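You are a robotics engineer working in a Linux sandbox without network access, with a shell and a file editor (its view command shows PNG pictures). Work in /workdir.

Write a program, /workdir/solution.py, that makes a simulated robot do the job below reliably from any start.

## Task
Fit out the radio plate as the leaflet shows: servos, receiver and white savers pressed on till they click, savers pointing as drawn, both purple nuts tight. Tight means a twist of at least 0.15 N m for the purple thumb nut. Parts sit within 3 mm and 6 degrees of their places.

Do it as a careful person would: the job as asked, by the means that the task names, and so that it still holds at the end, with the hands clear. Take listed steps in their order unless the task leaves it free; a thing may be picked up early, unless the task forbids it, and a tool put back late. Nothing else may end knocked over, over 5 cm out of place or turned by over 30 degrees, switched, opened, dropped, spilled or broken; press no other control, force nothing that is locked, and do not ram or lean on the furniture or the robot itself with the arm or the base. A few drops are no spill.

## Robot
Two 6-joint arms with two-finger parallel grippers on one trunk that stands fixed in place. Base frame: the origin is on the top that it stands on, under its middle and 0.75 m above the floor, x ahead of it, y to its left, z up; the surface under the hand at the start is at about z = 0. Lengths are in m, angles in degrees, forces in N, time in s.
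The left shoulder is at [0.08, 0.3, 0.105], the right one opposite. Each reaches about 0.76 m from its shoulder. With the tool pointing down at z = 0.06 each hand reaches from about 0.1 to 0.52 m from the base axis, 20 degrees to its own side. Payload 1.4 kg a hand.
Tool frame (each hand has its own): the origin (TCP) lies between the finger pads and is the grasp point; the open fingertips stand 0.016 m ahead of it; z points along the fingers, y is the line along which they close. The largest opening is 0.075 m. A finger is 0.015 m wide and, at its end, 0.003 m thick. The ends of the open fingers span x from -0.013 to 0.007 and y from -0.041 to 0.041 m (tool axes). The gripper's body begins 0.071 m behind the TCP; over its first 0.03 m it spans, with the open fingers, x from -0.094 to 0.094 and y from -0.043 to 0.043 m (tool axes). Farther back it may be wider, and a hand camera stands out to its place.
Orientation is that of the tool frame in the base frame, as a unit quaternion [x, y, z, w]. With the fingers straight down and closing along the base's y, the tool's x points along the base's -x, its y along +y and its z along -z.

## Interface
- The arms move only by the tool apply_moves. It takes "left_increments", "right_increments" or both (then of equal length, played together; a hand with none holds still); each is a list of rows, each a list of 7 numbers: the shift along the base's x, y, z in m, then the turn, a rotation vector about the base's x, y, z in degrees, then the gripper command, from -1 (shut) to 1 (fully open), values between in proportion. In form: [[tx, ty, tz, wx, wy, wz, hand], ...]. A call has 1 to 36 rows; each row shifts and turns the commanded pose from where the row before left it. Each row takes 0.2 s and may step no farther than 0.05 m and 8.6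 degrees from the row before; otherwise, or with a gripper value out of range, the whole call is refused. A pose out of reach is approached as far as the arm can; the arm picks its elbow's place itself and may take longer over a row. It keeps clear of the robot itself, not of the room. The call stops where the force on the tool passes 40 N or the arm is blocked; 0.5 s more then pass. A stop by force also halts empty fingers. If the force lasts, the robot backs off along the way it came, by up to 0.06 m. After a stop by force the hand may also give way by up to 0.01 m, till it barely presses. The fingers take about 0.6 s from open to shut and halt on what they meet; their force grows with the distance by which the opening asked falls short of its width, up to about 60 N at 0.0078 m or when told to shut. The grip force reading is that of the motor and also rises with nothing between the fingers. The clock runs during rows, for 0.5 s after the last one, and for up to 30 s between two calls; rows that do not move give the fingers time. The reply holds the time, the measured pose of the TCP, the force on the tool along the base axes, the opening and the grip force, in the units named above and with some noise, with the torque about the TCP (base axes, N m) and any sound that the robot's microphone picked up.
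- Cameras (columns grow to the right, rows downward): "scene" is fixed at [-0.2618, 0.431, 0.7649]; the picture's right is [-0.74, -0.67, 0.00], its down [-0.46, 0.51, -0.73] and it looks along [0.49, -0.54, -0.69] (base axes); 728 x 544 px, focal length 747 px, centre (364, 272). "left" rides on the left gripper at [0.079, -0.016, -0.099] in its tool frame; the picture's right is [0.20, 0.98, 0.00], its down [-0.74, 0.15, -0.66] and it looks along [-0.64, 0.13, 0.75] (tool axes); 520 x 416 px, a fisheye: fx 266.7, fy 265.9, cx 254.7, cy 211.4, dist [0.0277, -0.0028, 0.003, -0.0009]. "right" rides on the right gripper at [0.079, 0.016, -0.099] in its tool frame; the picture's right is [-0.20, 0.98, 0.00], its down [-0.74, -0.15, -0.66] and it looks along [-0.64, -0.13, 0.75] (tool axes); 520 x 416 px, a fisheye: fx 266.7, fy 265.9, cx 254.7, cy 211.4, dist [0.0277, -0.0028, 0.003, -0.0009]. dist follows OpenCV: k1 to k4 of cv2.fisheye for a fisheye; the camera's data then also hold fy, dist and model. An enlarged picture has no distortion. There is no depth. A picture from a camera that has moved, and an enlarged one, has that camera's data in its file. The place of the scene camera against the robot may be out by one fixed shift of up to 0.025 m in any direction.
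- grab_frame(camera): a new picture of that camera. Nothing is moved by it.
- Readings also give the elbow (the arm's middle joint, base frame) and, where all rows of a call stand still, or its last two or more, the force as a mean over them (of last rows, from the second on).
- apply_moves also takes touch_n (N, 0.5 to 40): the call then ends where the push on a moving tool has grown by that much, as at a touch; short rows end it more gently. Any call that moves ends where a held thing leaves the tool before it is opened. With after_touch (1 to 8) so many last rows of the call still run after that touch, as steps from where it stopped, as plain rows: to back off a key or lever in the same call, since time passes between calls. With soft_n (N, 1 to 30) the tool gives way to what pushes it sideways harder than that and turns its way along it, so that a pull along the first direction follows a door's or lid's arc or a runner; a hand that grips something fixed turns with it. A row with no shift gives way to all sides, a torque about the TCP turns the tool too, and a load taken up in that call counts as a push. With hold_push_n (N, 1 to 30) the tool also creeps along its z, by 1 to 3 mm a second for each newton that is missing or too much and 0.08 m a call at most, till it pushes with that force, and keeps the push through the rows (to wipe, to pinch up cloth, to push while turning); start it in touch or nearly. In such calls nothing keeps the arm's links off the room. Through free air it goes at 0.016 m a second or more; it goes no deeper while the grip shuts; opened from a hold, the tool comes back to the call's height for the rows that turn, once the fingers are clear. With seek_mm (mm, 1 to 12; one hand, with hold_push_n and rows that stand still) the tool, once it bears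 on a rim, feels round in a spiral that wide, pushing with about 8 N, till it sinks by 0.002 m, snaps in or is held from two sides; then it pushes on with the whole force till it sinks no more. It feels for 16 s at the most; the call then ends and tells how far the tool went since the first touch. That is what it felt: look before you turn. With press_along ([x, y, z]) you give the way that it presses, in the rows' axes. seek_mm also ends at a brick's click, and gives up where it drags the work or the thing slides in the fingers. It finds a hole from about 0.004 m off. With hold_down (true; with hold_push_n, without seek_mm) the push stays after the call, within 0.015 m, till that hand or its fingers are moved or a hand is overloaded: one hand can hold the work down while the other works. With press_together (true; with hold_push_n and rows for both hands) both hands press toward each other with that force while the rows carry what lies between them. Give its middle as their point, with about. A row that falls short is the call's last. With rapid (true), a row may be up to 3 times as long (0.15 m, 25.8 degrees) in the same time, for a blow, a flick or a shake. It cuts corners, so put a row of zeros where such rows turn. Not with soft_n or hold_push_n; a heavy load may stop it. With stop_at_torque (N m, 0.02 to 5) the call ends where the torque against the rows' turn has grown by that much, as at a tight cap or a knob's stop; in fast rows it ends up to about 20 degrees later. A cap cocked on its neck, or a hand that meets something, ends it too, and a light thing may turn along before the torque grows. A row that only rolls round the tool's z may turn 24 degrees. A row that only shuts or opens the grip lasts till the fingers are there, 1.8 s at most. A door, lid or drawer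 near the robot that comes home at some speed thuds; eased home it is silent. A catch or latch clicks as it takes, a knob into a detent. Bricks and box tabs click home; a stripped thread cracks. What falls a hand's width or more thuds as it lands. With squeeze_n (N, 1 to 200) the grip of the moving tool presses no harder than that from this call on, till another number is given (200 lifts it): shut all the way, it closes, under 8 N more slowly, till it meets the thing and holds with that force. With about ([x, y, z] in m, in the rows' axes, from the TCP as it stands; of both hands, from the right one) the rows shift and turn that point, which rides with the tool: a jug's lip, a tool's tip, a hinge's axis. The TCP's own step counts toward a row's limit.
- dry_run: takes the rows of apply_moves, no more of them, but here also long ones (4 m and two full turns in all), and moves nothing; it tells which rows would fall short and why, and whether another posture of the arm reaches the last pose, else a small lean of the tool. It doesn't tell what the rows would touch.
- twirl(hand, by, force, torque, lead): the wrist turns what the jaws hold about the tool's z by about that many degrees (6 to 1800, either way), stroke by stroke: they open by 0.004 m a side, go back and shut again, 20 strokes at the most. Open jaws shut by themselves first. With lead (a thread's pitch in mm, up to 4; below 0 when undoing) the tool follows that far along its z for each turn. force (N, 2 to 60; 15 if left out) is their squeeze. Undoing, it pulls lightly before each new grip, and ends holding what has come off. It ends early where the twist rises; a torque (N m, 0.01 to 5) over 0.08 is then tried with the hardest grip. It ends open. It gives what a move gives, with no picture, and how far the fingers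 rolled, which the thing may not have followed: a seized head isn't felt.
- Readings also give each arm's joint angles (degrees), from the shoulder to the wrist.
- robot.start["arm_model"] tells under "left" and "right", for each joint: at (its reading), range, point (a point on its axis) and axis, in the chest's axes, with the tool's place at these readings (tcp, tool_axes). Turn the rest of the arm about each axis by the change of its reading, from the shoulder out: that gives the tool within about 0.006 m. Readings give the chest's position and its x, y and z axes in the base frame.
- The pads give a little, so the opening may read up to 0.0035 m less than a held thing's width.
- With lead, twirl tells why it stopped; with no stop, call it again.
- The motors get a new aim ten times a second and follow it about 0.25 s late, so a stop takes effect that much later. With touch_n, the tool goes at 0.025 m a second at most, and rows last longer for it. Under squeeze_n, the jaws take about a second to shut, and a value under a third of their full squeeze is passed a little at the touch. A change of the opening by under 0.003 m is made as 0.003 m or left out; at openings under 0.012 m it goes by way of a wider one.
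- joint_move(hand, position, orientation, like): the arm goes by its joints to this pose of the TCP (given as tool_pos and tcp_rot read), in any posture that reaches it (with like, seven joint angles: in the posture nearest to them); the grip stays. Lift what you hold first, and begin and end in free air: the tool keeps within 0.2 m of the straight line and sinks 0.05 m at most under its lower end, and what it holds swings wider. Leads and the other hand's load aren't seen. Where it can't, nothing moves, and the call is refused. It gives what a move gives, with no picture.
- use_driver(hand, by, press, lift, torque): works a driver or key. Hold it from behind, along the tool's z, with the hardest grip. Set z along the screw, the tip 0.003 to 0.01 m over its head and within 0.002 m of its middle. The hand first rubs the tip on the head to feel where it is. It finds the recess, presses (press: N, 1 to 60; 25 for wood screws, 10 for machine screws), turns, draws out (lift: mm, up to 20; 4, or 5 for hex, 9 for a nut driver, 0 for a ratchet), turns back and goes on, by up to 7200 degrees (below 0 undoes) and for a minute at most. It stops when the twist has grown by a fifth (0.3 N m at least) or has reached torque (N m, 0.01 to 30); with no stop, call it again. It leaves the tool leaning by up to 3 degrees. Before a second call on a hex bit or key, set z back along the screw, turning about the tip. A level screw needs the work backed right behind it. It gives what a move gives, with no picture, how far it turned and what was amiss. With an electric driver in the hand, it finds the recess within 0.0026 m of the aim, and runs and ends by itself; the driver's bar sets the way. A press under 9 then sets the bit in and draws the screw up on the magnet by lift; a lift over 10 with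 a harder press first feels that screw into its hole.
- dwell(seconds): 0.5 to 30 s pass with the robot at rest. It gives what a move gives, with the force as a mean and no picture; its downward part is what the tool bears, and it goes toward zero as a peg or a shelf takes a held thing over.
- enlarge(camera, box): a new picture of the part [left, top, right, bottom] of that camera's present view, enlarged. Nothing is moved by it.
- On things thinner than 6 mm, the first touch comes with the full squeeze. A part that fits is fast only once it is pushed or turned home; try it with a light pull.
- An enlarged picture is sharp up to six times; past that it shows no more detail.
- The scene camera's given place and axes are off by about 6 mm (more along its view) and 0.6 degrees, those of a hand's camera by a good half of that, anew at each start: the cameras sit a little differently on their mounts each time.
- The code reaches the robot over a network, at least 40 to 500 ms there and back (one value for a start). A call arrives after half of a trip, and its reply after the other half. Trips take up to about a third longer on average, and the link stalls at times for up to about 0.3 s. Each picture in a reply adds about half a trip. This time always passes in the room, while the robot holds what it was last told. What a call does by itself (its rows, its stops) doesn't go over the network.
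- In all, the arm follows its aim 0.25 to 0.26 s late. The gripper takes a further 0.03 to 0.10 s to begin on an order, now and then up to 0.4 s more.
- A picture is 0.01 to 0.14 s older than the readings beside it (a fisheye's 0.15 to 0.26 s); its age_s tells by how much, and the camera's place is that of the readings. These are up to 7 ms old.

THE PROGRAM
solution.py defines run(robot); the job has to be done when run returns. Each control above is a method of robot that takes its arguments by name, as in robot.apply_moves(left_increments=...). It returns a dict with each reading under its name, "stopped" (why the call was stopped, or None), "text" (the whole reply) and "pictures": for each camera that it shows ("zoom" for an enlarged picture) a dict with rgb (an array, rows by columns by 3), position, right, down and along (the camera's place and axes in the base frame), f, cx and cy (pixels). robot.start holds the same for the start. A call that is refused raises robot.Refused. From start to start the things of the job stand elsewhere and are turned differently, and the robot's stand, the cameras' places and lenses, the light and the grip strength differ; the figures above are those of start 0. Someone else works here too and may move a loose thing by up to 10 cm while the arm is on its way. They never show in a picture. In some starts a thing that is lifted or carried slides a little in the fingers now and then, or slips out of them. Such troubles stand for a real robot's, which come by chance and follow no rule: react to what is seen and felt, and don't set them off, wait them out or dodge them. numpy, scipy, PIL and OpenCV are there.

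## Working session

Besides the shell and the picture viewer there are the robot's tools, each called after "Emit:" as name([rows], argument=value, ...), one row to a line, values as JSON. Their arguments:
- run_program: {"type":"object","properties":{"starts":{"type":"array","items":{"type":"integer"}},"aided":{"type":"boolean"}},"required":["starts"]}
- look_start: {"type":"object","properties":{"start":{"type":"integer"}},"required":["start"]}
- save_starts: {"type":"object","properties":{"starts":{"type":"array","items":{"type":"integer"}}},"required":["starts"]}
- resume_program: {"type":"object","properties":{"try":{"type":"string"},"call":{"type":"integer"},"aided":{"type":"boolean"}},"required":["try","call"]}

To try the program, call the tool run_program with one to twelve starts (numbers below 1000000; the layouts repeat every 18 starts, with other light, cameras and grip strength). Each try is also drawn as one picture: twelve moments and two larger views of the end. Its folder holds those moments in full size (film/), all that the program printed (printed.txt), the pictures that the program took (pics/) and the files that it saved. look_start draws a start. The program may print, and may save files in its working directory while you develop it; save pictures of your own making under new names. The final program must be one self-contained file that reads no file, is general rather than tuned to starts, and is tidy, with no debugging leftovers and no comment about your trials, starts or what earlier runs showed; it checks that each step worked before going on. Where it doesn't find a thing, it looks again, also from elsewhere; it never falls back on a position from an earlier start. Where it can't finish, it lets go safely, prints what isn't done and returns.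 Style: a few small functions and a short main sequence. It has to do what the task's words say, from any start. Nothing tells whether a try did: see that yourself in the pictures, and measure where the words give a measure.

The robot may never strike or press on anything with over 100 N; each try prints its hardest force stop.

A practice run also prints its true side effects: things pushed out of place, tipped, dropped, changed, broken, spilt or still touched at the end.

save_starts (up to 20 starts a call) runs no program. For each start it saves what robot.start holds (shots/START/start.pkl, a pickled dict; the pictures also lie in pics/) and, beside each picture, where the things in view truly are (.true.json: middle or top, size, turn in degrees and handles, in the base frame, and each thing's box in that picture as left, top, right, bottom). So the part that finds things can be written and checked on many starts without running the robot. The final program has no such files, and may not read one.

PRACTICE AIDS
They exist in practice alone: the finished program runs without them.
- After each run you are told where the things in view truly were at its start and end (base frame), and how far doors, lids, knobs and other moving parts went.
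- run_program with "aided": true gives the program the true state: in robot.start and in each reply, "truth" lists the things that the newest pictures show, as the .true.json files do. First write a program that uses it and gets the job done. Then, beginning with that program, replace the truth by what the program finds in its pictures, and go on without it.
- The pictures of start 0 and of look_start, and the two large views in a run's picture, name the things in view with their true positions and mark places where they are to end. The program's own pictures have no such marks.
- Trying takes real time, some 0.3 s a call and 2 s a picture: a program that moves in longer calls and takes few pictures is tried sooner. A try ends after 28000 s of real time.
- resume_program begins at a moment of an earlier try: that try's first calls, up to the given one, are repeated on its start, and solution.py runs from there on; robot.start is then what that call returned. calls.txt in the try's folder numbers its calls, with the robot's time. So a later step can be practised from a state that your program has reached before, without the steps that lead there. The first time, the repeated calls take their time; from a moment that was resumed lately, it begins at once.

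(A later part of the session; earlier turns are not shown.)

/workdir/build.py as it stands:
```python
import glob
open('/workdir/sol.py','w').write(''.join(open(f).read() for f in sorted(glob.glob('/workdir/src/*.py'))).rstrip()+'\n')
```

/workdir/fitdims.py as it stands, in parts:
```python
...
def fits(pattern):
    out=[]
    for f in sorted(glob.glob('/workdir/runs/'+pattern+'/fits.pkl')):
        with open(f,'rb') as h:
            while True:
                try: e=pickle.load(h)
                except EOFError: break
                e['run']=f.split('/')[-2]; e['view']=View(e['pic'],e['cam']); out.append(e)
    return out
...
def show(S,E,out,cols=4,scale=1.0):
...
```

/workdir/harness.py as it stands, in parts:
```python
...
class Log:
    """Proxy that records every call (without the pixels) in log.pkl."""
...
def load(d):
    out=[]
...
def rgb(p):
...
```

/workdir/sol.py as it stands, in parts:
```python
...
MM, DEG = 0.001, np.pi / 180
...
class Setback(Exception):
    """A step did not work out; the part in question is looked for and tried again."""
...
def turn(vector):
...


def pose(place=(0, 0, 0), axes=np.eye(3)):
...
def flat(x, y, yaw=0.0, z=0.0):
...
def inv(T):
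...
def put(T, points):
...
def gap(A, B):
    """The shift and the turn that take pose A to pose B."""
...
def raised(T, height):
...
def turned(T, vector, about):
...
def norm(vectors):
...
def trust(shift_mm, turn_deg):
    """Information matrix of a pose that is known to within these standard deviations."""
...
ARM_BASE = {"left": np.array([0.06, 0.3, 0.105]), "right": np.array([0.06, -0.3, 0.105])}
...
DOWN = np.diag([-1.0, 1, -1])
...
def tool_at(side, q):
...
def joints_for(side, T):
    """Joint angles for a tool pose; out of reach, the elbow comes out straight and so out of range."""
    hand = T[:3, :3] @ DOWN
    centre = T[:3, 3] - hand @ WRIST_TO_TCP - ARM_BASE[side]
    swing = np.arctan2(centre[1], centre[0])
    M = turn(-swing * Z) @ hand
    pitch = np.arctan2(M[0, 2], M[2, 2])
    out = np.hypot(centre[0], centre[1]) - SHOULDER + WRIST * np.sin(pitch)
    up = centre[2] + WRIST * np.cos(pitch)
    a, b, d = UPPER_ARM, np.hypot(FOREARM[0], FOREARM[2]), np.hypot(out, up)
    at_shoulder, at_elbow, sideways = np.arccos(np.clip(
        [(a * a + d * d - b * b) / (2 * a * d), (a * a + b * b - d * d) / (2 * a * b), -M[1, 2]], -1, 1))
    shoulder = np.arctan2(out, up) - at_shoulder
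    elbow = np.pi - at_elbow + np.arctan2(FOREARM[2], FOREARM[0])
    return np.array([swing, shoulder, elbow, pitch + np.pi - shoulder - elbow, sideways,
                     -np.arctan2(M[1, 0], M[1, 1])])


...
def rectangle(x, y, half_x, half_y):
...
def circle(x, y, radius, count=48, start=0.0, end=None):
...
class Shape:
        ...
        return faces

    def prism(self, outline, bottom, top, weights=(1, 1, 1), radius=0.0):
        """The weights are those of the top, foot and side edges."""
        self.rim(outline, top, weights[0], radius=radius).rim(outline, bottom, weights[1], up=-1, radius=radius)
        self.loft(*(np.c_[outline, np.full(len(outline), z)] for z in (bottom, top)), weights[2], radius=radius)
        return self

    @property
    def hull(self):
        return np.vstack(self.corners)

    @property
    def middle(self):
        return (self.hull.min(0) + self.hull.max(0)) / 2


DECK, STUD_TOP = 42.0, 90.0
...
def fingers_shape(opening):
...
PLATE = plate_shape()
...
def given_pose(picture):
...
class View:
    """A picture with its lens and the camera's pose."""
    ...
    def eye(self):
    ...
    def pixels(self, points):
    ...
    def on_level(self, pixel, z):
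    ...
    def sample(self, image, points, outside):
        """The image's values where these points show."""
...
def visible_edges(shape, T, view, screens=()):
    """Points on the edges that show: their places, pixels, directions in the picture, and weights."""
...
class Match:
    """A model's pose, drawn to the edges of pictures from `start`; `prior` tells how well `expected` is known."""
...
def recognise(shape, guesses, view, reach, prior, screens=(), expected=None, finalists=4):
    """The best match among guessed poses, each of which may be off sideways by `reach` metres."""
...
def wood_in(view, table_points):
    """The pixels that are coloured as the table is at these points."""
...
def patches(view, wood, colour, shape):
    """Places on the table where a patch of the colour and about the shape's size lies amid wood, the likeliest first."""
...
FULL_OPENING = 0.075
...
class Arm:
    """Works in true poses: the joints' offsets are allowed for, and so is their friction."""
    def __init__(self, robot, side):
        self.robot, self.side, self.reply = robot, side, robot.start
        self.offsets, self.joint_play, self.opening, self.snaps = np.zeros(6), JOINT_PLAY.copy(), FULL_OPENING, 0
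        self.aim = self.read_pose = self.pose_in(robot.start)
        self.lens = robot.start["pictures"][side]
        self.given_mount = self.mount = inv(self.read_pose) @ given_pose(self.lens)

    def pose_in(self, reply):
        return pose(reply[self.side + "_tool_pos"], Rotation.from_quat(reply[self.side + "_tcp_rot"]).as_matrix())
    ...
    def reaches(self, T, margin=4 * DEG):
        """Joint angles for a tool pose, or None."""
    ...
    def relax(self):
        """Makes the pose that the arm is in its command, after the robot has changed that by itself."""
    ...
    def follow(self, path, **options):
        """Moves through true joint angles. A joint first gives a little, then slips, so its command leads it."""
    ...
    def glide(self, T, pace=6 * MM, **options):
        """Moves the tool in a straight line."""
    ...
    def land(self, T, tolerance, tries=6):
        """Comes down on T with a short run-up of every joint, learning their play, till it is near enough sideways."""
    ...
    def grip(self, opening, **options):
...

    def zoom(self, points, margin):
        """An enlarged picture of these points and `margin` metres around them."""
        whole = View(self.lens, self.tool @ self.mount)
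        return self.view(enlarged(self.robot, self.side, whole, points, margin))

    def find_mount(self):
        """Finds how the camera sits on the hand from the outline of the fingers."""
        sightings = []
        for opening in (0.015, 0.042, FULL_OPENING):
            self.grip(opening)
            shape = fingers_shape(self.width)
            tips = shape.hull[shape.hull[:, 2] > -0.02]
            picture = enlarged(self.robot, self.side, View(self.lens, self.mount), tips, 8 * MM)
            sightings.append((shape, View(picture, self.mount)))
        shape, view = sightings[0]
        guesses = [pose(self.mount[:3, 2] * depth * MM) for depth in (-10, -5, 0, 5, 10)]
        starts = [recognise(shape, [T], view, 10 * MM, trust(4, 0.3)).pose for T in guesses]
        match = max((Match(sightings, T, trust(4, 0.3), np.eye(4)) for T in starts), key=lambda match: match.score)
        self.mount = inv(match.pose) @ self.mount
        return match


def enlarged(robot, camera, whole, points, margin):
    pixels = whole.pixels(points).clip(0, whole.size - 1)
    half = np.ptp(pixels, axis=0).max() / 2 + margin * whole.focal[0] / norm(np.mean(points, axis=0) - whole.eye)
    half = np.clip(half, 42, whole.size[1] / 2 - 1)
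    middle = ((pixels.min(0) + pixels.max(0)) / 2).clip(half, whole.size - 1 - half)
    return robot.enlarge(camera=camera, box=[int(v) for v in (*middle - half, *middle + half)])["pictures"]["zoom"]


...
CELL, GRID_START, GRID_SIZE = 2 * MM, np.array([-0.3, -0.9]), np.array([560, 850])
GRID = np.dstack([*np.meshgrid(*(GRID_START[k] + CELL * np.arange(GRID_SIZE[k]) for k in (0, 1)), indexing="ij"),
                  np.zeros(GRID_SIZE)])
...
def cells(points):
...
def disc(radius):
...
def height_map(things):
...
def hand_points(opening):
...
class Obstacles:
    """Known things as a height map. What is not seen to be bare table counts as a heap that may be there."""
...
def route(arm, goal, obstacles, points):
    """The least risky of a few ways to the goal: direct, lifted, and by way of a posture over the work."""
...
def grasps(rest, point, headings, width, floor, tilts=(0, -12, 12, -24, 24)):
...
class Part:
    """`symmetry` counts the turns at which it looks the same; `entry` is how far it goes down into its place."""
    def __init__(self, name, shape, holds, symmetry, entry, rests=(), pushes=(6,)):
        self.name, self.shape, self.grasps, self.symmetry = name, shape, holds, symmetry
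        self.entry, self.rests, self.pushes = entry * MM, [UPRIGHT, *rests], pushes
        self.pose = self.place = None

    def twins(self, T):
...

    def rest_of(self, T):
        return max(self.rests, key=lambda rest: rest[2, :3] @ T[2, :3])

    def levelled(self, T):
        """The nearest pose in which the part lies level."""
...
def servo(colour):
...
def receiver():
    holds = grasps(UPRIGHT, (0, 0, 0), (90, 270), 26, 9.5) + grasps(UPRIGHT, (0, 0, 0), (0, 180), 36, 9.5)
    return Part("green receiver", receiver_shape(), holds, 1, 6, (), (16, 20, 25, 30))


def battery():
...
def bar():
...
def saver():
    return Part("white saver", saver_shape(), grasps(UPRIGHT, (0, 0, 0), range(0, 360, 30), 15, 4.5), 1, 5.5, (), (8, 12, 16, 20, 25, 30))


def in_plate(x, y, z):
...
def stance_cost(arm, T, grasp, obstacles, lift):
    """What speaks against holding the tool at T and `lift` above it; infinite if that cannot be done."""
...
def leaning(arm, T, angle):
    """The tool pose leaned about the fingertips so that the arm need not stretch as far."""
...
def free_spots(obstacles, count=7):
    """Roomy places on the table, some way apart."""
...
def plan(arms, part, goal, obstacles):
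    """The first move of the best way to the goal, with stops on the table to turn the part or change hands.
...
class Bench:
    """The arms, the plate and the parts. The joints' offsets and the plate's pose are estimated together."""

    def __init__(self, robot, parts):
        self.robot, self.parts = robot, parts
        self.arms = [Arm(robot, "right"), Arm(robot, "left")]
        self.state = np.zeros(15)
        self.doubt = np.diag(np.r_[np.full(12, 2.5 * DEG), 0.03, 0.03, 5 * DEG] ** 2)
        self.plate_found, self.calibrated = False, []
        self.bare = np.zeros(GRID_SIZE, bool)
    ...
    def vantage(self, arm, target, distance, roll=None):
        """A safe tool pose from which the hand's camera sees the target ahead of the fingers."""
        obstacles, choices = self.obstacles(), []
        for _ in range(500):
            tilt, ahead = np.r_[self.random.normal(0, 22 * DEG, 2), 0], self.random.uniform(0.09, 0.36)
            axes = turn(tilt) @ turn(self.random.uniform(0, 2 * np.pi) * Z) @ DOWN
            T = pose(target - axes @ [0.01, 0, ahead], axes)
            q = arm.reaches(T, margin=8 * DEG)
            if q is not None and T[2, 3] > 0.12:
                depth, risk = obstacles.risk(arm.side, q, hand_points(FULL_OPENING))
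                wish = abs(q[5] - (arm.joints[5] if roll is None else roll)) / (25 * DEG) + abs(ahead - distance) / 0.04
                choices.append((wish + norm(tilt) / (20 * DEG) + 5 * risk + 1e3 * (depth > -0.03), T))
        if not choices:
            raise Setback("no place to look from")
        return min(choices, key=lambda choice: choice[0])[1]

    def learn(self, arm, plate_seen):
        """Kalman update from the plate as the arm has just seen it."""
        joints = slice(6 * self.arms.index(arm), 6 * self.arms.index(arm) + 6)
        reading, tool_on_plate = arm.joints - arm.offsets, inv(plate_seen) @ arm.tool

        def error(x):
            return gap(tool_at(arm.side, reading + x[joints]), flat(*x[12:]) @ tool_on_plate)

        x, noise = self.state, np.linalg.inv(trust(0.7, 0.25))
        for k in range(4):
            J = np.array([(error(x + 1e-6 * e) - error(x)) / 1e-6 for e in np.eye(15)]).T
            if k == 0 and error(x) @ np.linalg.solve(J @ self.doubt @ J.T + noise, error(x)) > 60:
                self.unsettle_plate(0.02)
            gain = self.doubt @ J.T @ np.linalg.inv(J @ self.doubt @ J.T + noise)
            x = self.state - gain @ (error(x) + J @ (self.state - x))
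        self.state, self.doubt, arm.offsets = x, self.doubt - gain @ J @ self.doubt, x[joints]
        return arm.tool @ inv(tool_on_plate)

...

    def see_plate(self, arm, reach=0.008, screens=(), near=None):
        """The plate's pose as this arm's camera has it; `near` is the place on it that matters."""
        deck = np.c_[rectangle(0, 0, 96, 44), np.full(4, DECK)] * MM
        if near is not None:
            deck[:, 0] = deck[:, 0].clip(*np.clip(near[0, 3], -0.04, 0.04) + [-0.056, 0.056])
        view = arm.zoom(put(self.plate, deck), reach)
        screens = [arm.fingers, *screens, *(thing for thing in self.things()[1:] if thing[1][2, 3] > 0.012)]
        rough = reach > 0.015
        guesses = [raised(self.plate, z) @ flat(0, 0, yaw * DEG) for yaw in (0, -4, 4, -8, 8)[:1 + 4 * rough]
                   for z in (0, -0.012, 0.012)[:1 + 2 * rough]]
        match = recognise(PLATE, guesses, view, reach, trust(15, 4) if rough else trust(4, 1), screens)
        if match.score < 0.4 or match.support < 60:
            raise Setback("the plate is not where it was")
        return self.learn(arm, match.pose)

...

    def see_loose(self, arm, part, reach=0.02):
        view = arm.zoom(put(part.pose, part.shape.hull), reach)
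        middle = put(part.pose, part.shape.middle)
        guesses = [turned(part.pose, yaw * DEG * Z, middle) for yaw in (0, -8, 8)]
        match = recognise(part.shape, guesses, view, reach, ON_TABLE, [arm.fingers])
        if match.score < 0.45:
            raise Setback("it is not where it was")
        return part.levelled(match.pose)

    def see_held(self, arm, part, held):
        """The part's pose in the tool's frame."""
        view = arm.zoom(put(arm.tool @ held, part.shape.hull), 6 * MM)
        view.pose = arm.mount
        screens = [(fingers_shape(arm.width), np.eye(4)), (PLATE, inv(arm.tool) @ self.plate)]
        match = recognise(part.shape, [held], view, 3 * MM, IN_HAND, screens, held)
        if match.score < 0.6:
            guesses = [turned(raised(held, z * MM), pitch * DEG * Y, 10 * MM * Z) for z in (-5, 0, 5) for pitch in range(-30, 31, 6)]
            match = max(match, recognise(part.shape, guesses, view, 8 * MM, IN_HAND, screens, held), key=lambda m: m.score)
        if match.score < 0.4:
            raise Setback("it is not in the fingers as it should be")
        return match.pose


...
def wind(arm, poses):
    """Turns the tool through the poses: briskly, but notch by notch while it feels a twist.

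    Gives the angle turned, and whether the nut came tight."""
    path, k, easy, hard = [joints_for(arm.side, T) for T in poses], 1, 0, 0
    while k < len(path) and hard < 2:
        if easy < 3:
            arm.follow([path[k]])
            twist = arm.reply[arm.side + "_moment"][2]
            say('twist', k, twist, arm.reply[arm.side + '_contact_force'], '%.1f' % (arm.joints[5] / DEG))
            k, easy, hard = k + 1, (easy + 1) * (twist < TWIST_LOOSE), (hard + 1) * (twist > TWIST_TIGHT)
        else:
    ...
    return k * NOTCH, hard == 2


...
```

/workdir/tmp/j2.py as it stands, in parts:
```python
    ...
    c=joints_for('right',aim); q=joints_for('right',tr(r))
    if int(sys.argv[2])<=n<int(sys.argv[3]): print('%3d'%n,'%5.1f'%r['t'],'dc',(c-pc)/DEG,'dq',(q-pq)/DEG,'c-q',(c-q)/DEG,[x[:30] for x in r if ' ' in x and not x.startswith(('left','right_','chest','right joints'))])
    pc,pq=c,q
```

```bash
cd /workdir && python3 - <<'E'
s=open('src/d_arm.py').read()
s=s.replace('''        self.given_mount = self.mount = inv(self.read_pose) @ given_pose(self.lens)
''','''        self.given_mount = self.mount = inv(self.read_pose) @ given_pose(self.lens)
        self.home, self.parked, self.calibrated, self.carry = self.joints, True, False, None
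''')
s=s.replace('''    @property
    def fingers(self):
        return fingers_shape(self.width), self.tool
''','''    @property
    def screens(self):
        return [(fingers_shape(self.width), self.tool)]
''')
s=s.replace('''    def zoom(self, points, margin):
''','''    def picture(self):
        return self.view(self.robot.grab_frame(camera=self.side)["pictures"][self.side])

    def zoom(self, points, margin):
''')
s=s.replace('''def enlarged(robot''','''class SceneCamera:
    screens = []

    def __init__(self, robot):
        self.robot, self.lens = robot, robot.start["pictures"]["scene"]
        self.pose = given_pose(self.lens)

    def picture(self):
        return View(self.robot.grab_frame(camera="scene")["pictures"]["scene"], self.pose)

    def zoom(self, points, margin):
        return View(enlarged(self.robot, "scene", View(self.lens, self.pose), points, margin), self.pose)


def enlarged(robot''')
open('src/d_arm.py','w').write(s)

s=open('src/f_parts.py').read()
s=s.replace('''        self.pose = self.place = None
''','''        self.colour, self.pose, self.place = name.split()[0], None, None
''')
s=s.replace('''    def rest_of(self, T):''','''    def lyings(self, spot):
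        """The ways in which it may lie with its middle over a spot on the table."""
        return [flat(*spot[:2], yaw * DEG) @ pose(-put(rest, self.shape.middle) * [1, 1, 0]) @ rest
                for rest in self.rests for yaw in range(0, 360 // self.symmetry, 12)]

    @property
    def middle(self):
        return put(self.pose, self.shape.middle)

    def rest_of(self, T):''')
s=s.replace("(), (8, 12, 16, 20, 25, 30))","(), (16, 20, 25, 30))")
open('src/f_parts.py','w').write(s)
E
cat > src/g_bench.py <<'E'
# ---------------------------------------------------------------- the bench: what is known, and how to look

ON_TABLE, IN_HAND = trust((6, 6, 3), (0.8, 0.8, 8)), trust((4, 0.5, 4), (1.5, 6, 1.5))
IN_FRONT = (np.abs(GRID[..., 0] - 0.25) < 0.17) & (np.abs(GRID[..., 1]) < 0.35)
LOOKOUTS = ((0.38, 0.08), (0.38, 0.3), (0.14, 0.1), (0.3, -0.04), (0.25, 0.45))  # ahead, and out to the arm's side


class Bench:
    """The arms, the plate and the parts. The joints' offsets and the plate's pose are estimated together."""

    def __init__(self, robot, parts):
        self.parts, self.scene, self.arms = parts, SceneCamera(robot), [Arm(robot, "right"), Arm(robot, "left")]
        self.state, self.doubt = np.zeros(15), np.diag(np.full(15, 2.5 * DEG) ** 2)
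        self.bare = np.zeros(GRID_SIZE, bool)
        self.random = np.random.default_rng(0)

    @property
    def plate(self):
        return flat(*self.state[12:])

    def things(self, without=None):
        return [(PLATE, self.plate)] + [(part.shape, part.pose if part.place is None else self.plate @ part.place)
                                        for part in self.parts if part is not without and part.pose is not None]

    def obstacles(self, without=None):
        return Obstacles(self.things(without), self.bare)

    def travel(self, arm, T):
        """Takes the tool to a pose through free air, after the other arm has made way."""
        self.park(self.arms[1 - self.arms.index(arm)])
        goal, points, part = arm.reaches(T, margin=DEG), hand_points(arm.opening), None
        if goal is None:
            raise Setback("out of reach")
        if arm.carry:
            part = arm.carry.part
            points = np.vstack([hand_points(round(arm.width, 3)), put(arm.carry.held, part.shape.hull)])
        arm.parked = False
        if not arm.follow(route(arm, goal, self.obstacles(part), points)):
            raise Setback("a move was cut short")

    def park(self, arm):
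        if not arm.parked:
            arm.parked = arm.follow(route(arm, arm.home + arm.offsets, self.obstacles(), hand_points(arm.opening)))

    def vantage(self, arm, target, distance, roll=None):
        """A safe tool pose from which the hand's camera sees the target ahead of the fingers."""
        obstacles, choices = self.obstacles(), []
        for _ in range(500):
            tilt, ahead = np.r_[self.random.normal(0, 22 * DEG, 2), 0], self.random.uniform(0.09, 0.36)
            axes = turn(tilt) @ turn(self.random.uniform(0, 2 * np.pi) * Z) @ DOWN
            T = pose(target - axes @ [0.01, 0, ahead], axes)
            q = arm.reaches(T, margin=8 * DEG)
            if q is not None and T[2, 3] > 0.12:
                depth, risk = obstacles.risk(arm.side, q, hand_points(FULL_OPENING))
                wish = abs(q[5] - (arm.joints[5] if roll is None else roll)) / (25 * DEG) + abs(ahead - distance) / 0.04
                choices.append((wish + norm(tilt) / (20 * DEG) + 5 * risk + 1e3 * (depth > -0.03), T))
        if not choices:
            raise Setback("no place to look from")
        return min(choices, key=lambda choice: choice[0])[1]

    def find_plate(self):
        """Finds the plate with the scene camera; gives its pose as that camera has it."""
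        view, prior = self.scene.picture(), trust(15, (1, 1, 8))
        match = max((recognise(PLATE, [flat(x, y, yaw * DEG) for yaw in range(0, 360, 10)], view, 0.085, prior, finalists=3)
                     for x, y in product((0.12, 0.27, 0.42), np.arange(-0.4, 0.4, 0.15))),
                    key=lambda match: match.score * min(match.support, 250))
        view = self.scene.zoom(put(match.pose, PLATE.hull), 0.015)
        match = recognise(PLATE, [match.pose], view, 0.005, prior)
        if match.score < 0.45:
            raise Setback("the plate is not to be seen")
        self.state[12:] = *view.on_level(view.pixels(match.pose[:3, 3]), 0)[:2], np.arctan2(*match.pose[1::-1, 0])
        self.doubt[12:], self.doubt[:, 12:] = 0, 0
        self.doubt[12:, 12:] = np.diag([0.015, 0.015, 0.7 * DEG]) ** 2
        return match.pose

    def learn(self, arm, plate_seen):
        """Kalman update from the plate as the arm has just seen it."""
        joints = slice(6 * self.arms.index(arm), 6 * self.arms.index(arm) + 6)
        reading, tool_on_plate = arm.joints - arm.offsets, inv(plate_seen) @ arm.tool

        def error(x):
            return gap(tool_at(arm.side, reading + x[joints]), flat(*x[12:]) @ tool_on_plate)

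        x, noise = self.state, np.linalg.inv(trust(0.7, 0.25))
        for k in range(4):
            J = np.array([(error(x + 1e-6 * e) - error(x)) / 1e-6 for e in np.eye(15)]).T
            if k == 0 and arm.calibrated:
                shifted = error(x) @ np.linalg.solve(J @ self.doubt @ J.T + noise, error(x)) > 60
                self.doubt[12:, 12:] += np.diag([1, 1, 10]) ** 2 * (0.02 if shifted else 0.0003) ** 2
            gain = self.doubt @ J.T @ np.linalg.inv(J @ self.doubt @ J.T + noise)
            x = self.state - gain @ (error(x) + J @ (self.state - x))
        self.state, self.doubt, arm.offsets = x, self.doubt - gain @ J @ self.doubt, x[joints]
        return arm.tool @ inv(tool_on_plate)

    def see_plate(self, arm, reach=0.008, screens=(), near=None):
        """The plate's pose as this arm's camera has it; `near` is the place on it that matters."""
        deck = np.c_[rectangle(0, 0, 96, 44), np.full(4, DECK)] * MM
        if near is not None:
            deck[:, 0] = deck[:, 0].clip(*np.clip(near[0, 3], -0.04, 0.04) + [-0.056, 0.056])
        view = arm.zoom(put(self.plate, deck), reach)
        screens = [*arm.screens, *screens, *(thing for thing in self.things()[1:] if thing[1][2, 3] > 0.012)]
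        rough = reach > 0.015
        guesses = [raised(self.plate, z) @ flat(0, 0, yaw * DEG) for yaw in (0, -4, 4, -8, 8)[:1 + 4 * rough]
                   for z in (0, -0.012, 0.012)[:1 + 2 * rough]]
        match = recognise(PLATE, guesses, view, reach, trust(15, 4) if rough else trust(4, 1), screens)
        if match.score < 0.5 or match.support < 60:
            raise Setback("the plate is not where it was")
        return self.learn(arm, match.pose)

    def calibrate(self, arm):
        """Looks at the plate from several sides to learn the joints' offsets. The first joint's then stays as it is."""
        if arm.calibrated:
            return
        arm.find_mount()
        for roll, distance, reach in ((0, 0.2, 0.06), (-45, 0.16, 0.04), (-90, 0.12, 0.02), (10, 0.12, 0.02),
                                      (50, 0.2, 0.02), (90, 0.12, 0.02)):
            self.travel(arm, self.vantage(arm, put(self.plate, DECK * MM * Z), distance, roll * DEG))
            self.see_plate(arm, reach)
        swing = self.doubt[6 * self.arms.index(arm)]
        self.doubt = self.doubt - np.outer(swing, swing) / swing[6 * self.arms.index(arm)]
        arm.calibrated = True

    def map_table(self, view):
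        """Adds the table that shows in a picture to the map of what is bare; gives its pixels."""
        known = self.bare if self.bare.any() else IN_FRONT
        wood = wood_in(view, GRID[known])
        seen = view.sample(wood, GRID, False) & (norm((GRID - view.eye)[..., :2]) < 2 * view.eye[2])
        seen = cv2.morphologyEx(seen.astype(np.uint8), cv2.MORPH_OPEN, disc(6 * MM))
        labels = cv2.connectedComponents(seen)[1]
        self.bare |= np.isin(labels, labels[known & (seen > 0)])
        self.bare |= cv2.dilate(height_map(self.things()), disc(8 * MM)) > 0
        return wood

    def survey(self, camera):
        """Forgets parts whose places show empty, and looks for those that are missing."""
        view = camera.picture()
        wood = self.map_table(view)
        for part in self.parts:
            if part.place is None and not any(arm.carry and arm.carry.part is part for arm in self.arms):
                spots = patches(view, wood, part.colour, part.shape)
                if part.pose is not None and view.sample(wood, part.middle, False):
                    if all(norm(spot - part.middle) > 0.025 for spot in spots):
                        part.pose = None
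                if part.pose is None:
                    self.identify(camera, part, spots)

    def identify(self, camera, part, spots):
        """Takes a closer look at the spots where nothing is known to be, for the one that has the part's shape."""
        taken, best = height_map(self.things()) > 0, 0.5
        for spot in [spot for spot in spots if not taken[cells(spot[None])]][:4]:
            view = camera.zoom([spot], np.ptp(part.shape.hull, axis=0).max() / 2 + 0.02)
            match = recognise(part.shape, part.lyings(spot), view, 0.012, ON_TABLE, camera.screens, finalists=8)
            say('identify', part.name, spot / MM, '%.2f/%d' % (match.score, match.support))
            if match.score > best:
                part.pose, best = part.levelled(match.pose), match.score
            if best > 0.65:
                return

    def search(self, parts):
        """Looks about, with one camera after the other, till these parts are found."""
        self.survey(self.scene)
        for arm, (ahead, out) in product(self.arms, LOOKOUTS):
            if all(part.pose is not None for part in parts):
                return
            self.look_out(arm, [ahead, out * np.sign(ARM_BASE[arm.side][1]), 0])
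            self.survey(self.scene)

    def look_out(self, arm, target):
        self.calibrate(arm)
        self.travel(arm, self.vantage(arm, np.array(target), 0.22))
        self.survey(arm)

    def get_ready(self):
        """Finds the plate, ties the right arm and the scene camera to it, and finds the parts."""
        arm, plate_in_scene = self.arms[0], self.find_plate()
        self.map_table(self.scene.picture())
        self.calibrate(arm)
        self.scene.pose = self.plate @ inv(plate_in_scene) @ self.scene.pose
        self.bare[:] = False
        self.survey(self.scene)
        for ahead, out in LOOKOUTS[:3]:
            self.look_out(arm, [ahead, -out, 0])
        self.search(self.parts)

    def see_loose(self, arm, part, reach=0.02):
        """Measures a part on the table from close by."""
        view, before = arm.zoom(put(part.pose, part.shape.hull), reach), part.pose
        guesses = [turned(before, yaw * DEG * Z, part.middle) for yaw in (0, -8, 8)]
        match = recognise(part.shape, guesses, view, reach, ON_TABLE, arm.screens)
        other = recognise(part.shape, part.lyings(part.middle), view, reach, ON_TABLE, arm.screens, finalists=8)
        say('loose', part.name, '%.2f %.2f' % (match.score, other.score), gap(match.pose, other.pose) / U)
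        match = other if other.score > match.score + 0.03 else match
        part.pose = part.levelled(match.pose) if match.score > 0.45 else None
        if part.pose is None or norm(gap(before, part.pose)[3:]) > 20 * DEG:
            raise Setback("it does not lie as it did")

    def see_held(self, arm, part, held):
        """The part's pose in the tool's frame."""
        view = arm.zoom(put(arm.tool @ held, part.shape.hull), 6 * MM)
        view.pose = arm.mount
        screens = [(fingers_shape(arm.width), np.eye(4)), (PLATE, inv(arm.tool) @ self.plate)]
        match = recognise(part.shape, [held], view, 3 * MM, IN_HAND, screens, held)
        if match.score < 0.6:
            guesses = [turned(raised(held, z * MM), pitch * DEG * Y, 10 * MM * Z) for z in (-5, 0, 5) for pitch in range(-30, 31, 6)]
            match = max(match, recognise(part.shape, guesses, view, 8 * MM, IN_HAND, screens, held), key=lambda m: m.score)
        if match.score < 0.4:
            raise Setback("it is not in the fingers as it should be")
        return match.pose


E
cat > src/i_carry.py <<'E'
# ---------------------------------------------------------------- picking and placing

AIMS = np.vstack([np.zeros((4, 2)), circle(0, 0, 0.8, 4), circle(0, 0, 1.5, 6)]) * MM


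class Carry:
    """A part that an arm has picked up; `held` is its pose in the tool's frame."""

    def __init__(self, bench, part, arm, grasp, lean):
        self.bench, self.part, self.arm, self.grasp = bench, part, arm, grasp
        bench.calibrate(arm)
        arm.opening = grasp.opening
        bench.travel(arm, raised(leaning(arm, part.pose @ grasp.pose, lean), 0.03))
        bench.see_loose(arm, part)
        T = leaning(arm, part.pose @ grasp.pose, lean)
        arm.land(raised(T, 0.014), 1.2 * MM)
        arm.glide(T, 3 * MM)
        arm.grip(0)
        if abs(arm.width - grasp.width + MM) > 3 * MM:
            raise Setback("the grasp missed")
        arm.carry, self.held = self, inv(T) @ part.pose
        arm.glide(raised(arm.tool, 0.03))
        self.held = bench.see_held(arm, part, self.held)

    def let_go(self, room):
        self.arm.carry = None
        self.arm.grip(self.arm.width + room)
        self.arm.glide(raised(self.arm.tool, 0.033))

    def set_down(self, T):
        arm = self.arm
        self.bench.travel(arm, raised(T, 0.03) @ inv(self.held))
        self.held = self.bench.see_held(arm, self.part, self.held)
        arm.land(raised(T, 0.005) @ inv(self.held), 3 * MM)
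        arm.glide(raised(T, -0.002) @ inv(self.held), 2 * MM)
        arm.relax()
        self.part.pose = T
        self.let_go(0.016)

    def offset(self, place):
        """Looks how the part stands against a place on the plate."""
        arm, shape = self.arm, self.part.shape
        self.held = self.bench.see_held(arm, self.part, self.held)
        self.plate = self.bench.see_plate(arm, screens=[(shape, arm.tool @ self.held)], near=place)
        return gap(place, inv(self.plate) @ arm.tool @ self.held)

    def line_up(self, place, aim):
        """Holds the part just over the mouth of its place."""
        for attempt in range(4):
            self.arm.land(self.plate @ pose((*aim, self.part.entry + 0.003)) @ place @ inv(self.held), 0.6 * MM)
            off = self.offset(place)
            if norm(off[:2] - aim) < (0.8 + 0.15 * attempt) * MM and norm(off[3:]) < 2 * DEG:
                break
        return off[2]

    def enter(self, place):
        """Feeds the part into the mouth of its place, lifting it and trying again if it catches."""
        arm, entry = self.arm, self.part.entry
        self.bench.travel(arm, raised(self.bench.plate @ place, entry + 0.012) @ inv(self.held))
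        self.offset(place)
        for aim in AIMS:
            height = self.line_up(place, aim)
            arm.glide(raised(arm.tool, entry - height - 0.006), 1.5 * MM)
            height = self.offset(place)[2]
            if height < entry - min(0.003, entry / 3):
                return height
            arm.glide(raised(arm.tool, entry + 0.004 - height), 2 * MM)
        raise Setback("it does not go in")


def fetch(bench, part, place):
    """Gets the part into a hand that can put it in its place."""
    for _ in range(5):
        bench.search([part])
        if part.pose is None:
            raise Setback("it is not to be found")
        *choice, stop = plan(bench.arms, part, bench.plate @ place, bench.obstacles(part))
        say('PLAN', part.name, choice[0].side, choice[1].tilt, choice[2] / DEG, None if stop is None else stop[:3, 3] / MM)
        carry = Carry(bench, part, *choice)
        if stop is None:
            return carry
        carry.set_down(stop)
    raise Setback("no good hold on it")


def fit(bench, part, place):
    """Puts a part in its place and presses it home."""
    carry = fetch(bench, part, place)
    arm, snaps, obstacles = carry.arm, carry.arm.snaps, bench.obstacles(part)
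    place = min(part.twins(place), key=lambda twin: stance_cost(
        arm, bench.plate @ twin @ inv(carry.held), carry.grasp, obstacles, part.entry + 0.012))
    height = carry.enter(place)
    arm.glide(raised(arm.tool, -height - 0.002), 3 * MM)
    for force in part.pushes:
        if arm.snaps == snaps:
            arm.press(force)
    if arm.snaps == snaps and (len(part.pushes) > 1 or norm(carry.offset(place)[:3]) > 3 * MM):
        raise Setback("it does not go home")
    part.place = place
    carry.let_go(0.008)


E
cat > src/j_nuts.py <<'E'
# ---------------------------------------------------------------- the nuts

TWIST_LOOSE, TWIST_TIGHT, NOTCH = 0.18, 0.38, 3 * DEG


def stroke_for(bench, arm, nut, place, held):
    """The longest run of places, a notch apart, through which the arm can turn a nut clockwise."""
    obstacles, longest, run, roll = bench.obstacles(nut), [], [], -np.inf
    for angle in np.arange(0, 600 * DEG, NOTCH):
        T = bench.plate @ raised(place, 1.5 * MM) @ flat(0, 0, -angle) @ inv(held)
        roll, last_roll = joints_for(arm.side, T)[5], roll
        free = abs(roll) < 100 * DEG and stance_cost(arm, T, nut.grasps[0], obstacles, 0.022) < 4
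        run = (run if roll > last_roll else []) + [place @ flat(0, 0, -angle)] if free else []
        longest = max(longest, run, key=len)
    return longest


def wind(arm, poses):
    """Turns the tool through the poses: briskly, but notch by notch while it feels a twist.

    Gives the angle turned, and whether the nut came tight."""
    path, k, easy, stiff, hard = [joints_for(arm.side, T) for T in poses], 1, 0, 0, 0
    while k < len(path) and hard < 2 and stiff < 12:
        if easy < 3:
            arm.follow([path[k]])
            twist = arm.reply[arm.side + "_moment"][2]
            say('twist', k, twist)
            easy, stiff = (easy + 1, 0) if twist < TWIST_LOOSE else (0, stiff + 1)
            k, hard = k + 1, hard + 1 if twist > TWIST_TIGHT else 0
        else:
            arm.follow(path[k:k + 4] + path[k + 4:-1:2] + path[-1:], stop_at_torque=0.25)
            k, easy = max(k + 1, np.abs(np.array(path)[:, 5] - arm.joints[5]).argmin() + 2), 0
    arm.relax()
    return k * NOTCH, hard == 2


def start_nut(bench, nut, place):
    """Sets a nut on its stud and gives it a first turn."""
    carry = fetch(bench, nut, place)
    stroke = stroke_for(bench, carry.arm, nut, place, carry.held)
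    if not stroke:
        raise Setback("no room to turn it")
    height = carry.enter(stroke[0])
    nut.place = place
    nut.turned, _ = wind(carry.arm, [raised(carry.plate @ T, height - 0.002) @ inv(carry.held) for T in stroke])
    carry.let_go(0.016)


def turn_nut(bench, nut):
    """One stroke on a nut that is on its stud; tells whether it came tight."""
    grasp = nut.grasps[0]
    strokes = {arm: stroke_for(bench, arm, nut, nut.place, inv(grasp.pose)) for arm in bench.arms}
    arm = max(bench.arms, key=lambda arm: len(strokes[arm]) * (3 - 2 * arm.parked))
    if not strokes[arm]:
        raise Setback("no room to turn it")
    bench.calibrate(arm)
    arm.opening = grasp.opening
    bench.travel(arm, raised(bench.plate @ strokes[arm][0] @ grasp.pose, 0.022))
    plate = bench.see_plate(arm, near=nut.place)
    poses = [raised(plate @ place @ grasp.pose, 1.5 * MM) for place in strokes[arm]]
    arm.land(poses[0], 1 * MM, 3)
    arm.grip(0)
    if abs(arm.width - grasp.width + MM) > 3 * MM:
        raise Setback("the grasp missed")
    angle, tight = wind(arm, poses)
    nut.turned += angle
    say('NUT', nut.place[1, 3], round(nut.turned / DEG), tight)
    arm.grip(grasp.opening)
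    arm.glide(raised(arm.tool, 0.022))
    return tight


def tighten(bench, nuts):
    """Runs the nuts down by turns, since the bar would tip on the battery, and tries each once more at the end."""
    for _ in range(2):
        loose = list(nuts)
        while loose:
            nut = min(loose, key=lambda nut: nut.turned)
            if nut.turned > 10 * 2 * np.pi:
                raise Setback("a nut does not come tight")
            if turn_nut(bench, nut):
                loose.remove(nut)


E
cat > src/k_main.py <<'E'
# ---------------------------------------------------------------- the job

def free_hands(bench):
    """Puts down what is held, or opens where nothing is, and lifts the hand clear."""
    for arm in bench.arms:
        carry = arm.carry
        if carry and arm.width > 4 * MM and carry.part.place is None:
            arm.glide(raised(arm.tool, 0.03))
            obstacles = bench.obstacles(carry.part)
            places = [T for spot in free_spots(obstacles) for T in carry.part.lyings(spot)]
            carry.set_down(min(places, key=lambda T: stance_cost(arm, T @ inv(carry.held), carry.grasp, obstacles, 0.03)))
        elif not arm.parked:
            if carry and carry.part.place is None:
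                carry.part.pose = None
            arm.carry = None
            arm.grip(max(arm.opening, arm.width + 0.012))
            arm.glide(raised(arm.tool, 0.03))


def attempt(bench, step, *arguments):
    for tries_left in range(7, -1, -1):
        try:
            return step(bench, *arguments)
        except Setback as setback:
            say('SETBACK', setback)
            free_hands(bench)
            if not tries_left:
                raise
            if "plate" in str(setback):
                bench.find_plate()


def run(robot):
    parts = [servo("blue"), servo("red"), receiver(), battery(), bar(), nut(), nut(), saver(), saver()]
    steering, throttle, radio, pack, clamp, *nuts, first_saver, second_saver = parts
    steps = [("finding the plate and the parts", Bench.get_ready),
             ("the steering servo", fit, steering, in_plate(-74, 0, 16)),
             ("the speed servo", fit, throttle, in_plate(-30, 0, 16)),
             ("the receiver", fit, radio, in_plate(14, 0, 43.5)),
             ("the battery", fit, pack, in_plate(66, 0, 43.5)),
             ("the battery bar", fit, clamp, in_plate(66, 0, 72.5)),
             ("the first nut", start_nut, nuts[0], in_plate(66, 35, 80.5)),
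             ("the second nut", start_nut, nuts[1], in_plate(66, -35, 80.5)),
             ("tightening the nuts", tighten, nuts),
             ("the steering saver", fit, first_saver, in_plate(-74, -10, 56)),
             ("the speed saver", fit, second_saver, in_plate(-30, -10, 56))]
    bench = Bench(robot, parts)
    try:
        while steps:
            attempt(bench, *steps[0][1:])
            steps.pop(0)
        print("The radio plate is fitted out.")
    except (Setback, robot.Refused) as trouble:
        print(f"Not done ({trouble}): {', '.join(name for name, *_ in steps)}.")
    for arm in bench.arms:
        bench.park(arm)
E
python3 build.py
cat > dev.py <<'E'
"""Development hooks: logging and overlays."""
import sys,time,os,pickle,traceback; sys.path.insert(0,'/workdir')
import sol
from sol import *
from harness import Log
from PIL import Image
np.set_printoptions(precision=1,suppress=True,linewidth=250)
U=np.r_[[MM]*3,[DEG]*3]
class S: n=0; robot=None; bench=None; step=0; truth={}
def say(*a):
    with open('log.txt','a') as f: print('[%d]'%S.robot.n,*a,file=f)
sol.say=say; sol.U=U
def overlay(tag,view,items,screens=()):
    img=view.rgb.copy()
    for shape,T in items:
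        for u in visible_edges(shape,T,view,screens)[1]: cv2.circle(img,tuple(np.round(u*16).astype(int)),10,(0,255,0),-1,cv2.LINE_AA,4)
    cv2.putText(img,'%d %s'%(S.robot.n,tag),(3,16),0,.55,(255,0,255),2)
    os.makedirs('ov',exist_ok=True); Image.fromarray(img).save('ov/%04d_%s.jpg'%(S.robot.n,tag.split()[0]),quality=85)
best={}
_M=Match.__init__
def M(self,sightings,start,prior,expected=None,screens=(),**k):
    _M(self,sightings,start,prior,expected,screens,**k)
    if 'm' not in best or self.score>best['m'].score: best.update(m=self,s=sightings,screens=screens,n=S.robot.n)
Match.__init__=M
def watch(cls,name,show):
    f=getattr(cls,name)
    def g(*a,**k):
        best.clear(); out=None; t=time.time(); ok=False
        try:
            out=f(*a,**k); ok=True; return out
        finally:
            if 'm' in best:
                m=best['m']; shape,view=best['s'][0]; overlay('%s %.2f'%(name,m.score),view,[(shape,m.pose)],best['screens'])
                if name.startswith('see'):
                    pic={k:v for k,v in S.pic.items() if k!='rgb'}
                    with open('fits.pkl','ab') as f_: pickle.dump(dict(n=S.robot.n,what=name,shape=getattr(shape,'tag','plate'),pic=pic,cam=view.pose,pose=m.pose,score=m.score,plate=a[0].plate,tool=a[1].tool,width=a[1].width),f_)
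                say(name,'score %.2f/%d'%(m.score,m.support),show(out,*a) if ok else 'FAILED','%.1fs'%(time.time()-t))
    setattr(cls,name,g)
watch(Arm,'find_mount',lambda o,arm:gap(arm.given_mount,arm.mount)/U)
watch(Bench,'find_plate',lambda o,b:b.state[12:]/[MM,MM,DEG])
watch(Bench,'identify',lambda o,b,c,part,s:part.name)
watch(Bench,'see_plate',lambda o,b,arm,*a:(gap(b.plate,o)/U,b.state[12:]/[MM,MM,DEG],arm.offsets/DEG))
watch(Bench,'see_loose',lambda o,b,arm,part,*a:part.middle/MM)
watch(Bench,'see_held',lambda o,b,arm,part,held:gap(held,o)/U)
_call=Arm.call
PLAIN=('stops so far','left_','right_','chest','t:','right joints','left joints')
def call(self,control,**k):
    r=_call(self,control,**k); extra=[l for l in r['text'].split('\n') if not l.startswith(PLAIN)]
    if extra: say('  >>',control,' | '.join(extra))
    return r
Arm.call=call
def wrap(robot):
    S.robot=Log(robot); return S.robot
def tell(robot,*keys):
    r=robot.grab_frame(camera='scene')
    say('truth',[(t['name'][:9],t['centre'],t['yaw'],t['tilt']) for t in r.get('truth',[]) if t['name'].startswith(keys)])
_View=View.__init__
def V(self,picture,cam):
    _View(self,picture,cam); S.pic=picture
View.__init__=V
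_Part=Part.__init__
def P_(self,name,shape,*a,**k):
    _Part(self,name,shape,*a,**k); shape.tag=name.split()[1]
Part.__init__=P_
_off=Carry.offset
def off(self,place):
    o=_off(self,place); say('OFF',self.part.name[:8],o/U,'F',self.arm.reply[self.arm.side+'_contact_force']); return o
Carry.offset=off
_press=Arm.press
def press(self,f): say('press',f); _press(self,f)
Arm.press=press
def mapimg(b,name):
    o=b.obstacles(); img=np.zeros((*GRID_SIZE,3),np.uint8); img[b.bare]=(200,170,110); img[~b.bare]=np.clip(o.unseen[~b.bare,None]*[900,0,0]+60,0,255); img[o.known>0]=(0,0,255)
    Image.fromarray(img[::-1,::-1][60:430,130:800]).save(name)
def checkpoint(tag,b):
    hold=[b.scene,*b.arms]; r=b.scene.robot
    for a in hold: a.robot=None
    pickle.dump(b,open('ck_%s.pkl'%tag,'wb')); say('CHECKPOINT',tag)
    for a in hold: a.robot=r
def restore(robot,run,tag):
    """The bench as saved, with freshly built parts."""
    b=pickle.load(open('/workdir/runs/%s/ck_%s.pkl'%(run,tag),'rb'))
    for a in [b.scene,*b.arms]: a.robot=robot
    return b
_attempt=sol.attempt
def attempt(bench,step,*a):
    if S.step==0 and getattr(S,'resume',None):
        old=restore(S.robot,S.resume[0],S.resume[1])
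        for p,q in zip(bench.parts,old.parts): p.pose,p.place,p.turned=q.pose,q.place,getattr(q,'turned',0)
        old.parts=bench.parts; bench.__dict__.update(old.__dict__)
    S.step+=1; S.bench=bench
    if getattr(S,'resume',None) and S.step<=S.resume[1]: return
    if S.step>getattr(S,'last',99): raise Setback('stop asked')
    say('STEP',S.step,'t',max(x.reply['t'] for x in bench.arms)); _attempt(bench,step,*a); checkpoint(S.step,bench)
    if S.step==1:
        mapimg(bench,'map.png'); T=S.robot.start.get('truth',[])
        for p in bench.parts:
            if p.pose is None: say('FOUND',p.name,None); continue
            c=[t for t in T if t['name'].startswith(p.colour)]
            if c:
                t=min(c,key=lambda t:norm(p.middle-t['centre'])); say('FOUND',p.name,(p.middle-t['centre'])/MM,'yaw %d'%((np.arctan2(*p.pose[1::-1,1])/DEG-90-t['yaw']+180)%360-180))
sol.attempt=attempt
def go(robot,last=99,resume=None):
    S.last,S.resume=last,resume
    try: sol.run(wrap(robot))
    except Exception: say(traceback.format_exc()); print(traceback.format_exc()[-600:])
E
cat > solution.py <<'E'
import sys; sys.path.insert(0,'/workdir')
import dev
def run(robot): dev.go(robot,last=1)
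E
```

```text
(no output)
```

Emit:
run_program(starts=[9,11], aided=true)

```text
start 9: the program ran to its end; ended at 99 s after 76 calls; force stops 0; side effects: none; picture: runs/030_start9/film.png
truly, at the start (base frame, m): radio plate middle [0.321, -0.248, 0.045], turned 177.0 degrees; orange battery pack middle [0.468, -0.401, 0.015], turned -6.0 degrees; yellow battery bar middle [0.364, -0.362, 0.004], turned -114.0 degrees; blue servo middle [0.092, -0.091, 0.01], turned -25.0 degrees; white servo saver middle [0.498, -0.144, 0.006], turned -166.0 degrees; red servo middle [0.504, 0.067, 0.01], turned 0.0 degrees; white servo saver middle [0.414, -0.041, 0.006], turned 81.0 degrees; green receiver middle [0.427, -0.127, 0.009], turned -101.0 degrees; purple thumb nut middle [0.503, -0.274, 0.008], turned -144.0 degrees; purple thumb nut middle [0.397, -0.473, 0.008], turned 168.0 degrees; intake trumpet middle [0.405, 0.225, 0.021], turned -90.0 degrees; camshaft middle [0.45, 0.37, 0.019], turned -90.0 degrees; engine crankcase middle [0.345, 0.37, 0.07], turned -90.0 degrees; crankshaft middle [0.487, 0.369, 0.025], turned -90.0 degrees; brass thumb nut middle [0.47, 0.21, 0.008], turned -90.0 degrees; intake trumpet middle [0.409, 0.173, 0.021], turned -90.0 degrees
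truly, at the end (base frame, m): radio plate middle [0.321, -0.248, 0.045], turned 177.0 degrees; orange battery pack middle [0.468, -0.401, 0.015], turned -6.0 degrees; yellow battery bar middle [0.364, -0.362, 0.004], turned -114.0 degrees; blue servo middle [0.092, -0.091, 0.01], turned -25.0 degrees; white servo saver middle [0.498, -0.144, 0.006], turned -166.0 degrees; red servo middle [0.504, 0.067, 0.01], turned 0.0 degrees; white servo saver middle [0.414, -0.041, 0.006], turned 81.0 degrees; green receiver middle [0.427, -0.127, 0.009], turned -101.0 degrees; purple thumb nut middle [0.503, -0.274, 0.008], turned -144.0 degrees; purple thumb nut middle [0.397, -0.473, 0.008], turned 168.0 degrees; intake trumpet middle [0.405, 0.225, 0.021], turned -90.0 degrees; camshaft middle [0.45, 0.37, 0.019], turned -90.0 degrees; engine crankcase middle [0.345, 0.37, 0.07], turned -90.0 degrees; crankshaft middle [0.487, 0.369, 0.025], turned -90.0 degrees; brass thumb nut middle [0.47, 0.21, 0.008], turned -90.0 degrees; wooden shaft rest middle [0.47, 0.37, 0.015], turned -90.0 degrees
Not done (stop asked): the steering servo, the speed servo, the receiver, the battery, the battery bar, the first nut, the second nut, tightening the nuts, the steering saver, the speed saver.

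start 11: the program ran to its end; ended at 62 s after 47 calls; force stops 0; side effects: none; picture: runs/030_start11/film.png
truly, at the start (base frame, m): radio plate middle [0.254, -0.073, 0.045], turned -94.0 degrees; orange battery pack middle [0.352, -0.278, 0.015], turned 15.0 degrees; yellow battery bar middle [0.181, -0.223, 0.004], turned -60.0 degrees; blue servo middle [0.225, 0.177, 0.01], turned -145.0 degrees; white servo saver middle [0.163, -0.021, 0.006], turned 148.0 degrees; red servo middle [0.382, -0.015, 0.01], turned 115.0 degrees; white servo saver middle [0.397, 0.045, 0.006], turned -74.0 degrees; green receiver middle [0.463, 0.214, 0.009], turned -150.0 degrees; purple thumb nut middle [0.285, -0.225, 0.008], turned 158.0 degrees; purple thumb nut middle [0.405, -0.089, 0.008], turned 50.0 degrees; intake trumpet middle [0.355, 0.271, 0.021], turned -90.0 degrees; intake trumpet middle [0.359, 0.323, 0.021], turned -90.0 degrees; brass thumb nut middle [0.42, 0.295, 0.008], turned -90.0 degrees; intake trumpet middle [0.359, 0.219, 0.021], turned -90.0 degrees; brass thumb nut middle [0.42, 0.36, 0.008], turned -90.0 degrees; intake trumpet middle [0.355, 0.375, 0.021], turned -90.0 degrees
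truly, at the end (base frame, m): radio plate middle [0.254, -0.073, 0.045], turned -94.0 degrees; orange battery pack middle [0.352, -0.278, 0.015], turned 15.0 degrees; yellow battery bar middle [0.181, -0.223, 0.004], turned -60.0 degrees; blue servo middle [0.225, 0.177, 0.01], turned -145.0 degrees; white servo saver middle [0.163, -0.021, 0.006], turned 148.0 degrees; red servo middle [0.382, -0.015, 0.01], turned 115.0 degrees; white servo saver middle [0.397, 0.045, 0.006], turned -74.0 degrees; green receiver middle [0.463, 0.214, 0.009], turned -150.0 degrees; purple thumb nut middle [0.285, -0.225, 0.008], turned 158.0 degrees; purple thumb nut middle [0.405, -0.089, 0.008], turned 50.0 degrees; intake trumpet middle [0.355, 0.271, 0.021], turned -90.0 degrees; intake trumpet middle [0.359, 0.323, 0.021], turned -90.0 degrees; brass thumb nut middle [0.42, 0.295, 0.008], turned -90.0 degrees; intake trumpet middle [0.359, 0.219, 0.021], turned -90.0 degrees; brass thumb nut middle [0.42, 0.36, 0.008], turned -90.0 degrees; intake trumpet middle [0.355, 0.375, 0.021], turned -90.0 degrees
Not done (stop asked): the steering servo, the speed servo, the receiver, the battery, the battery bar, the first nut, the second nut, tightening the nuts, the steering saver, the speed saver.
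```

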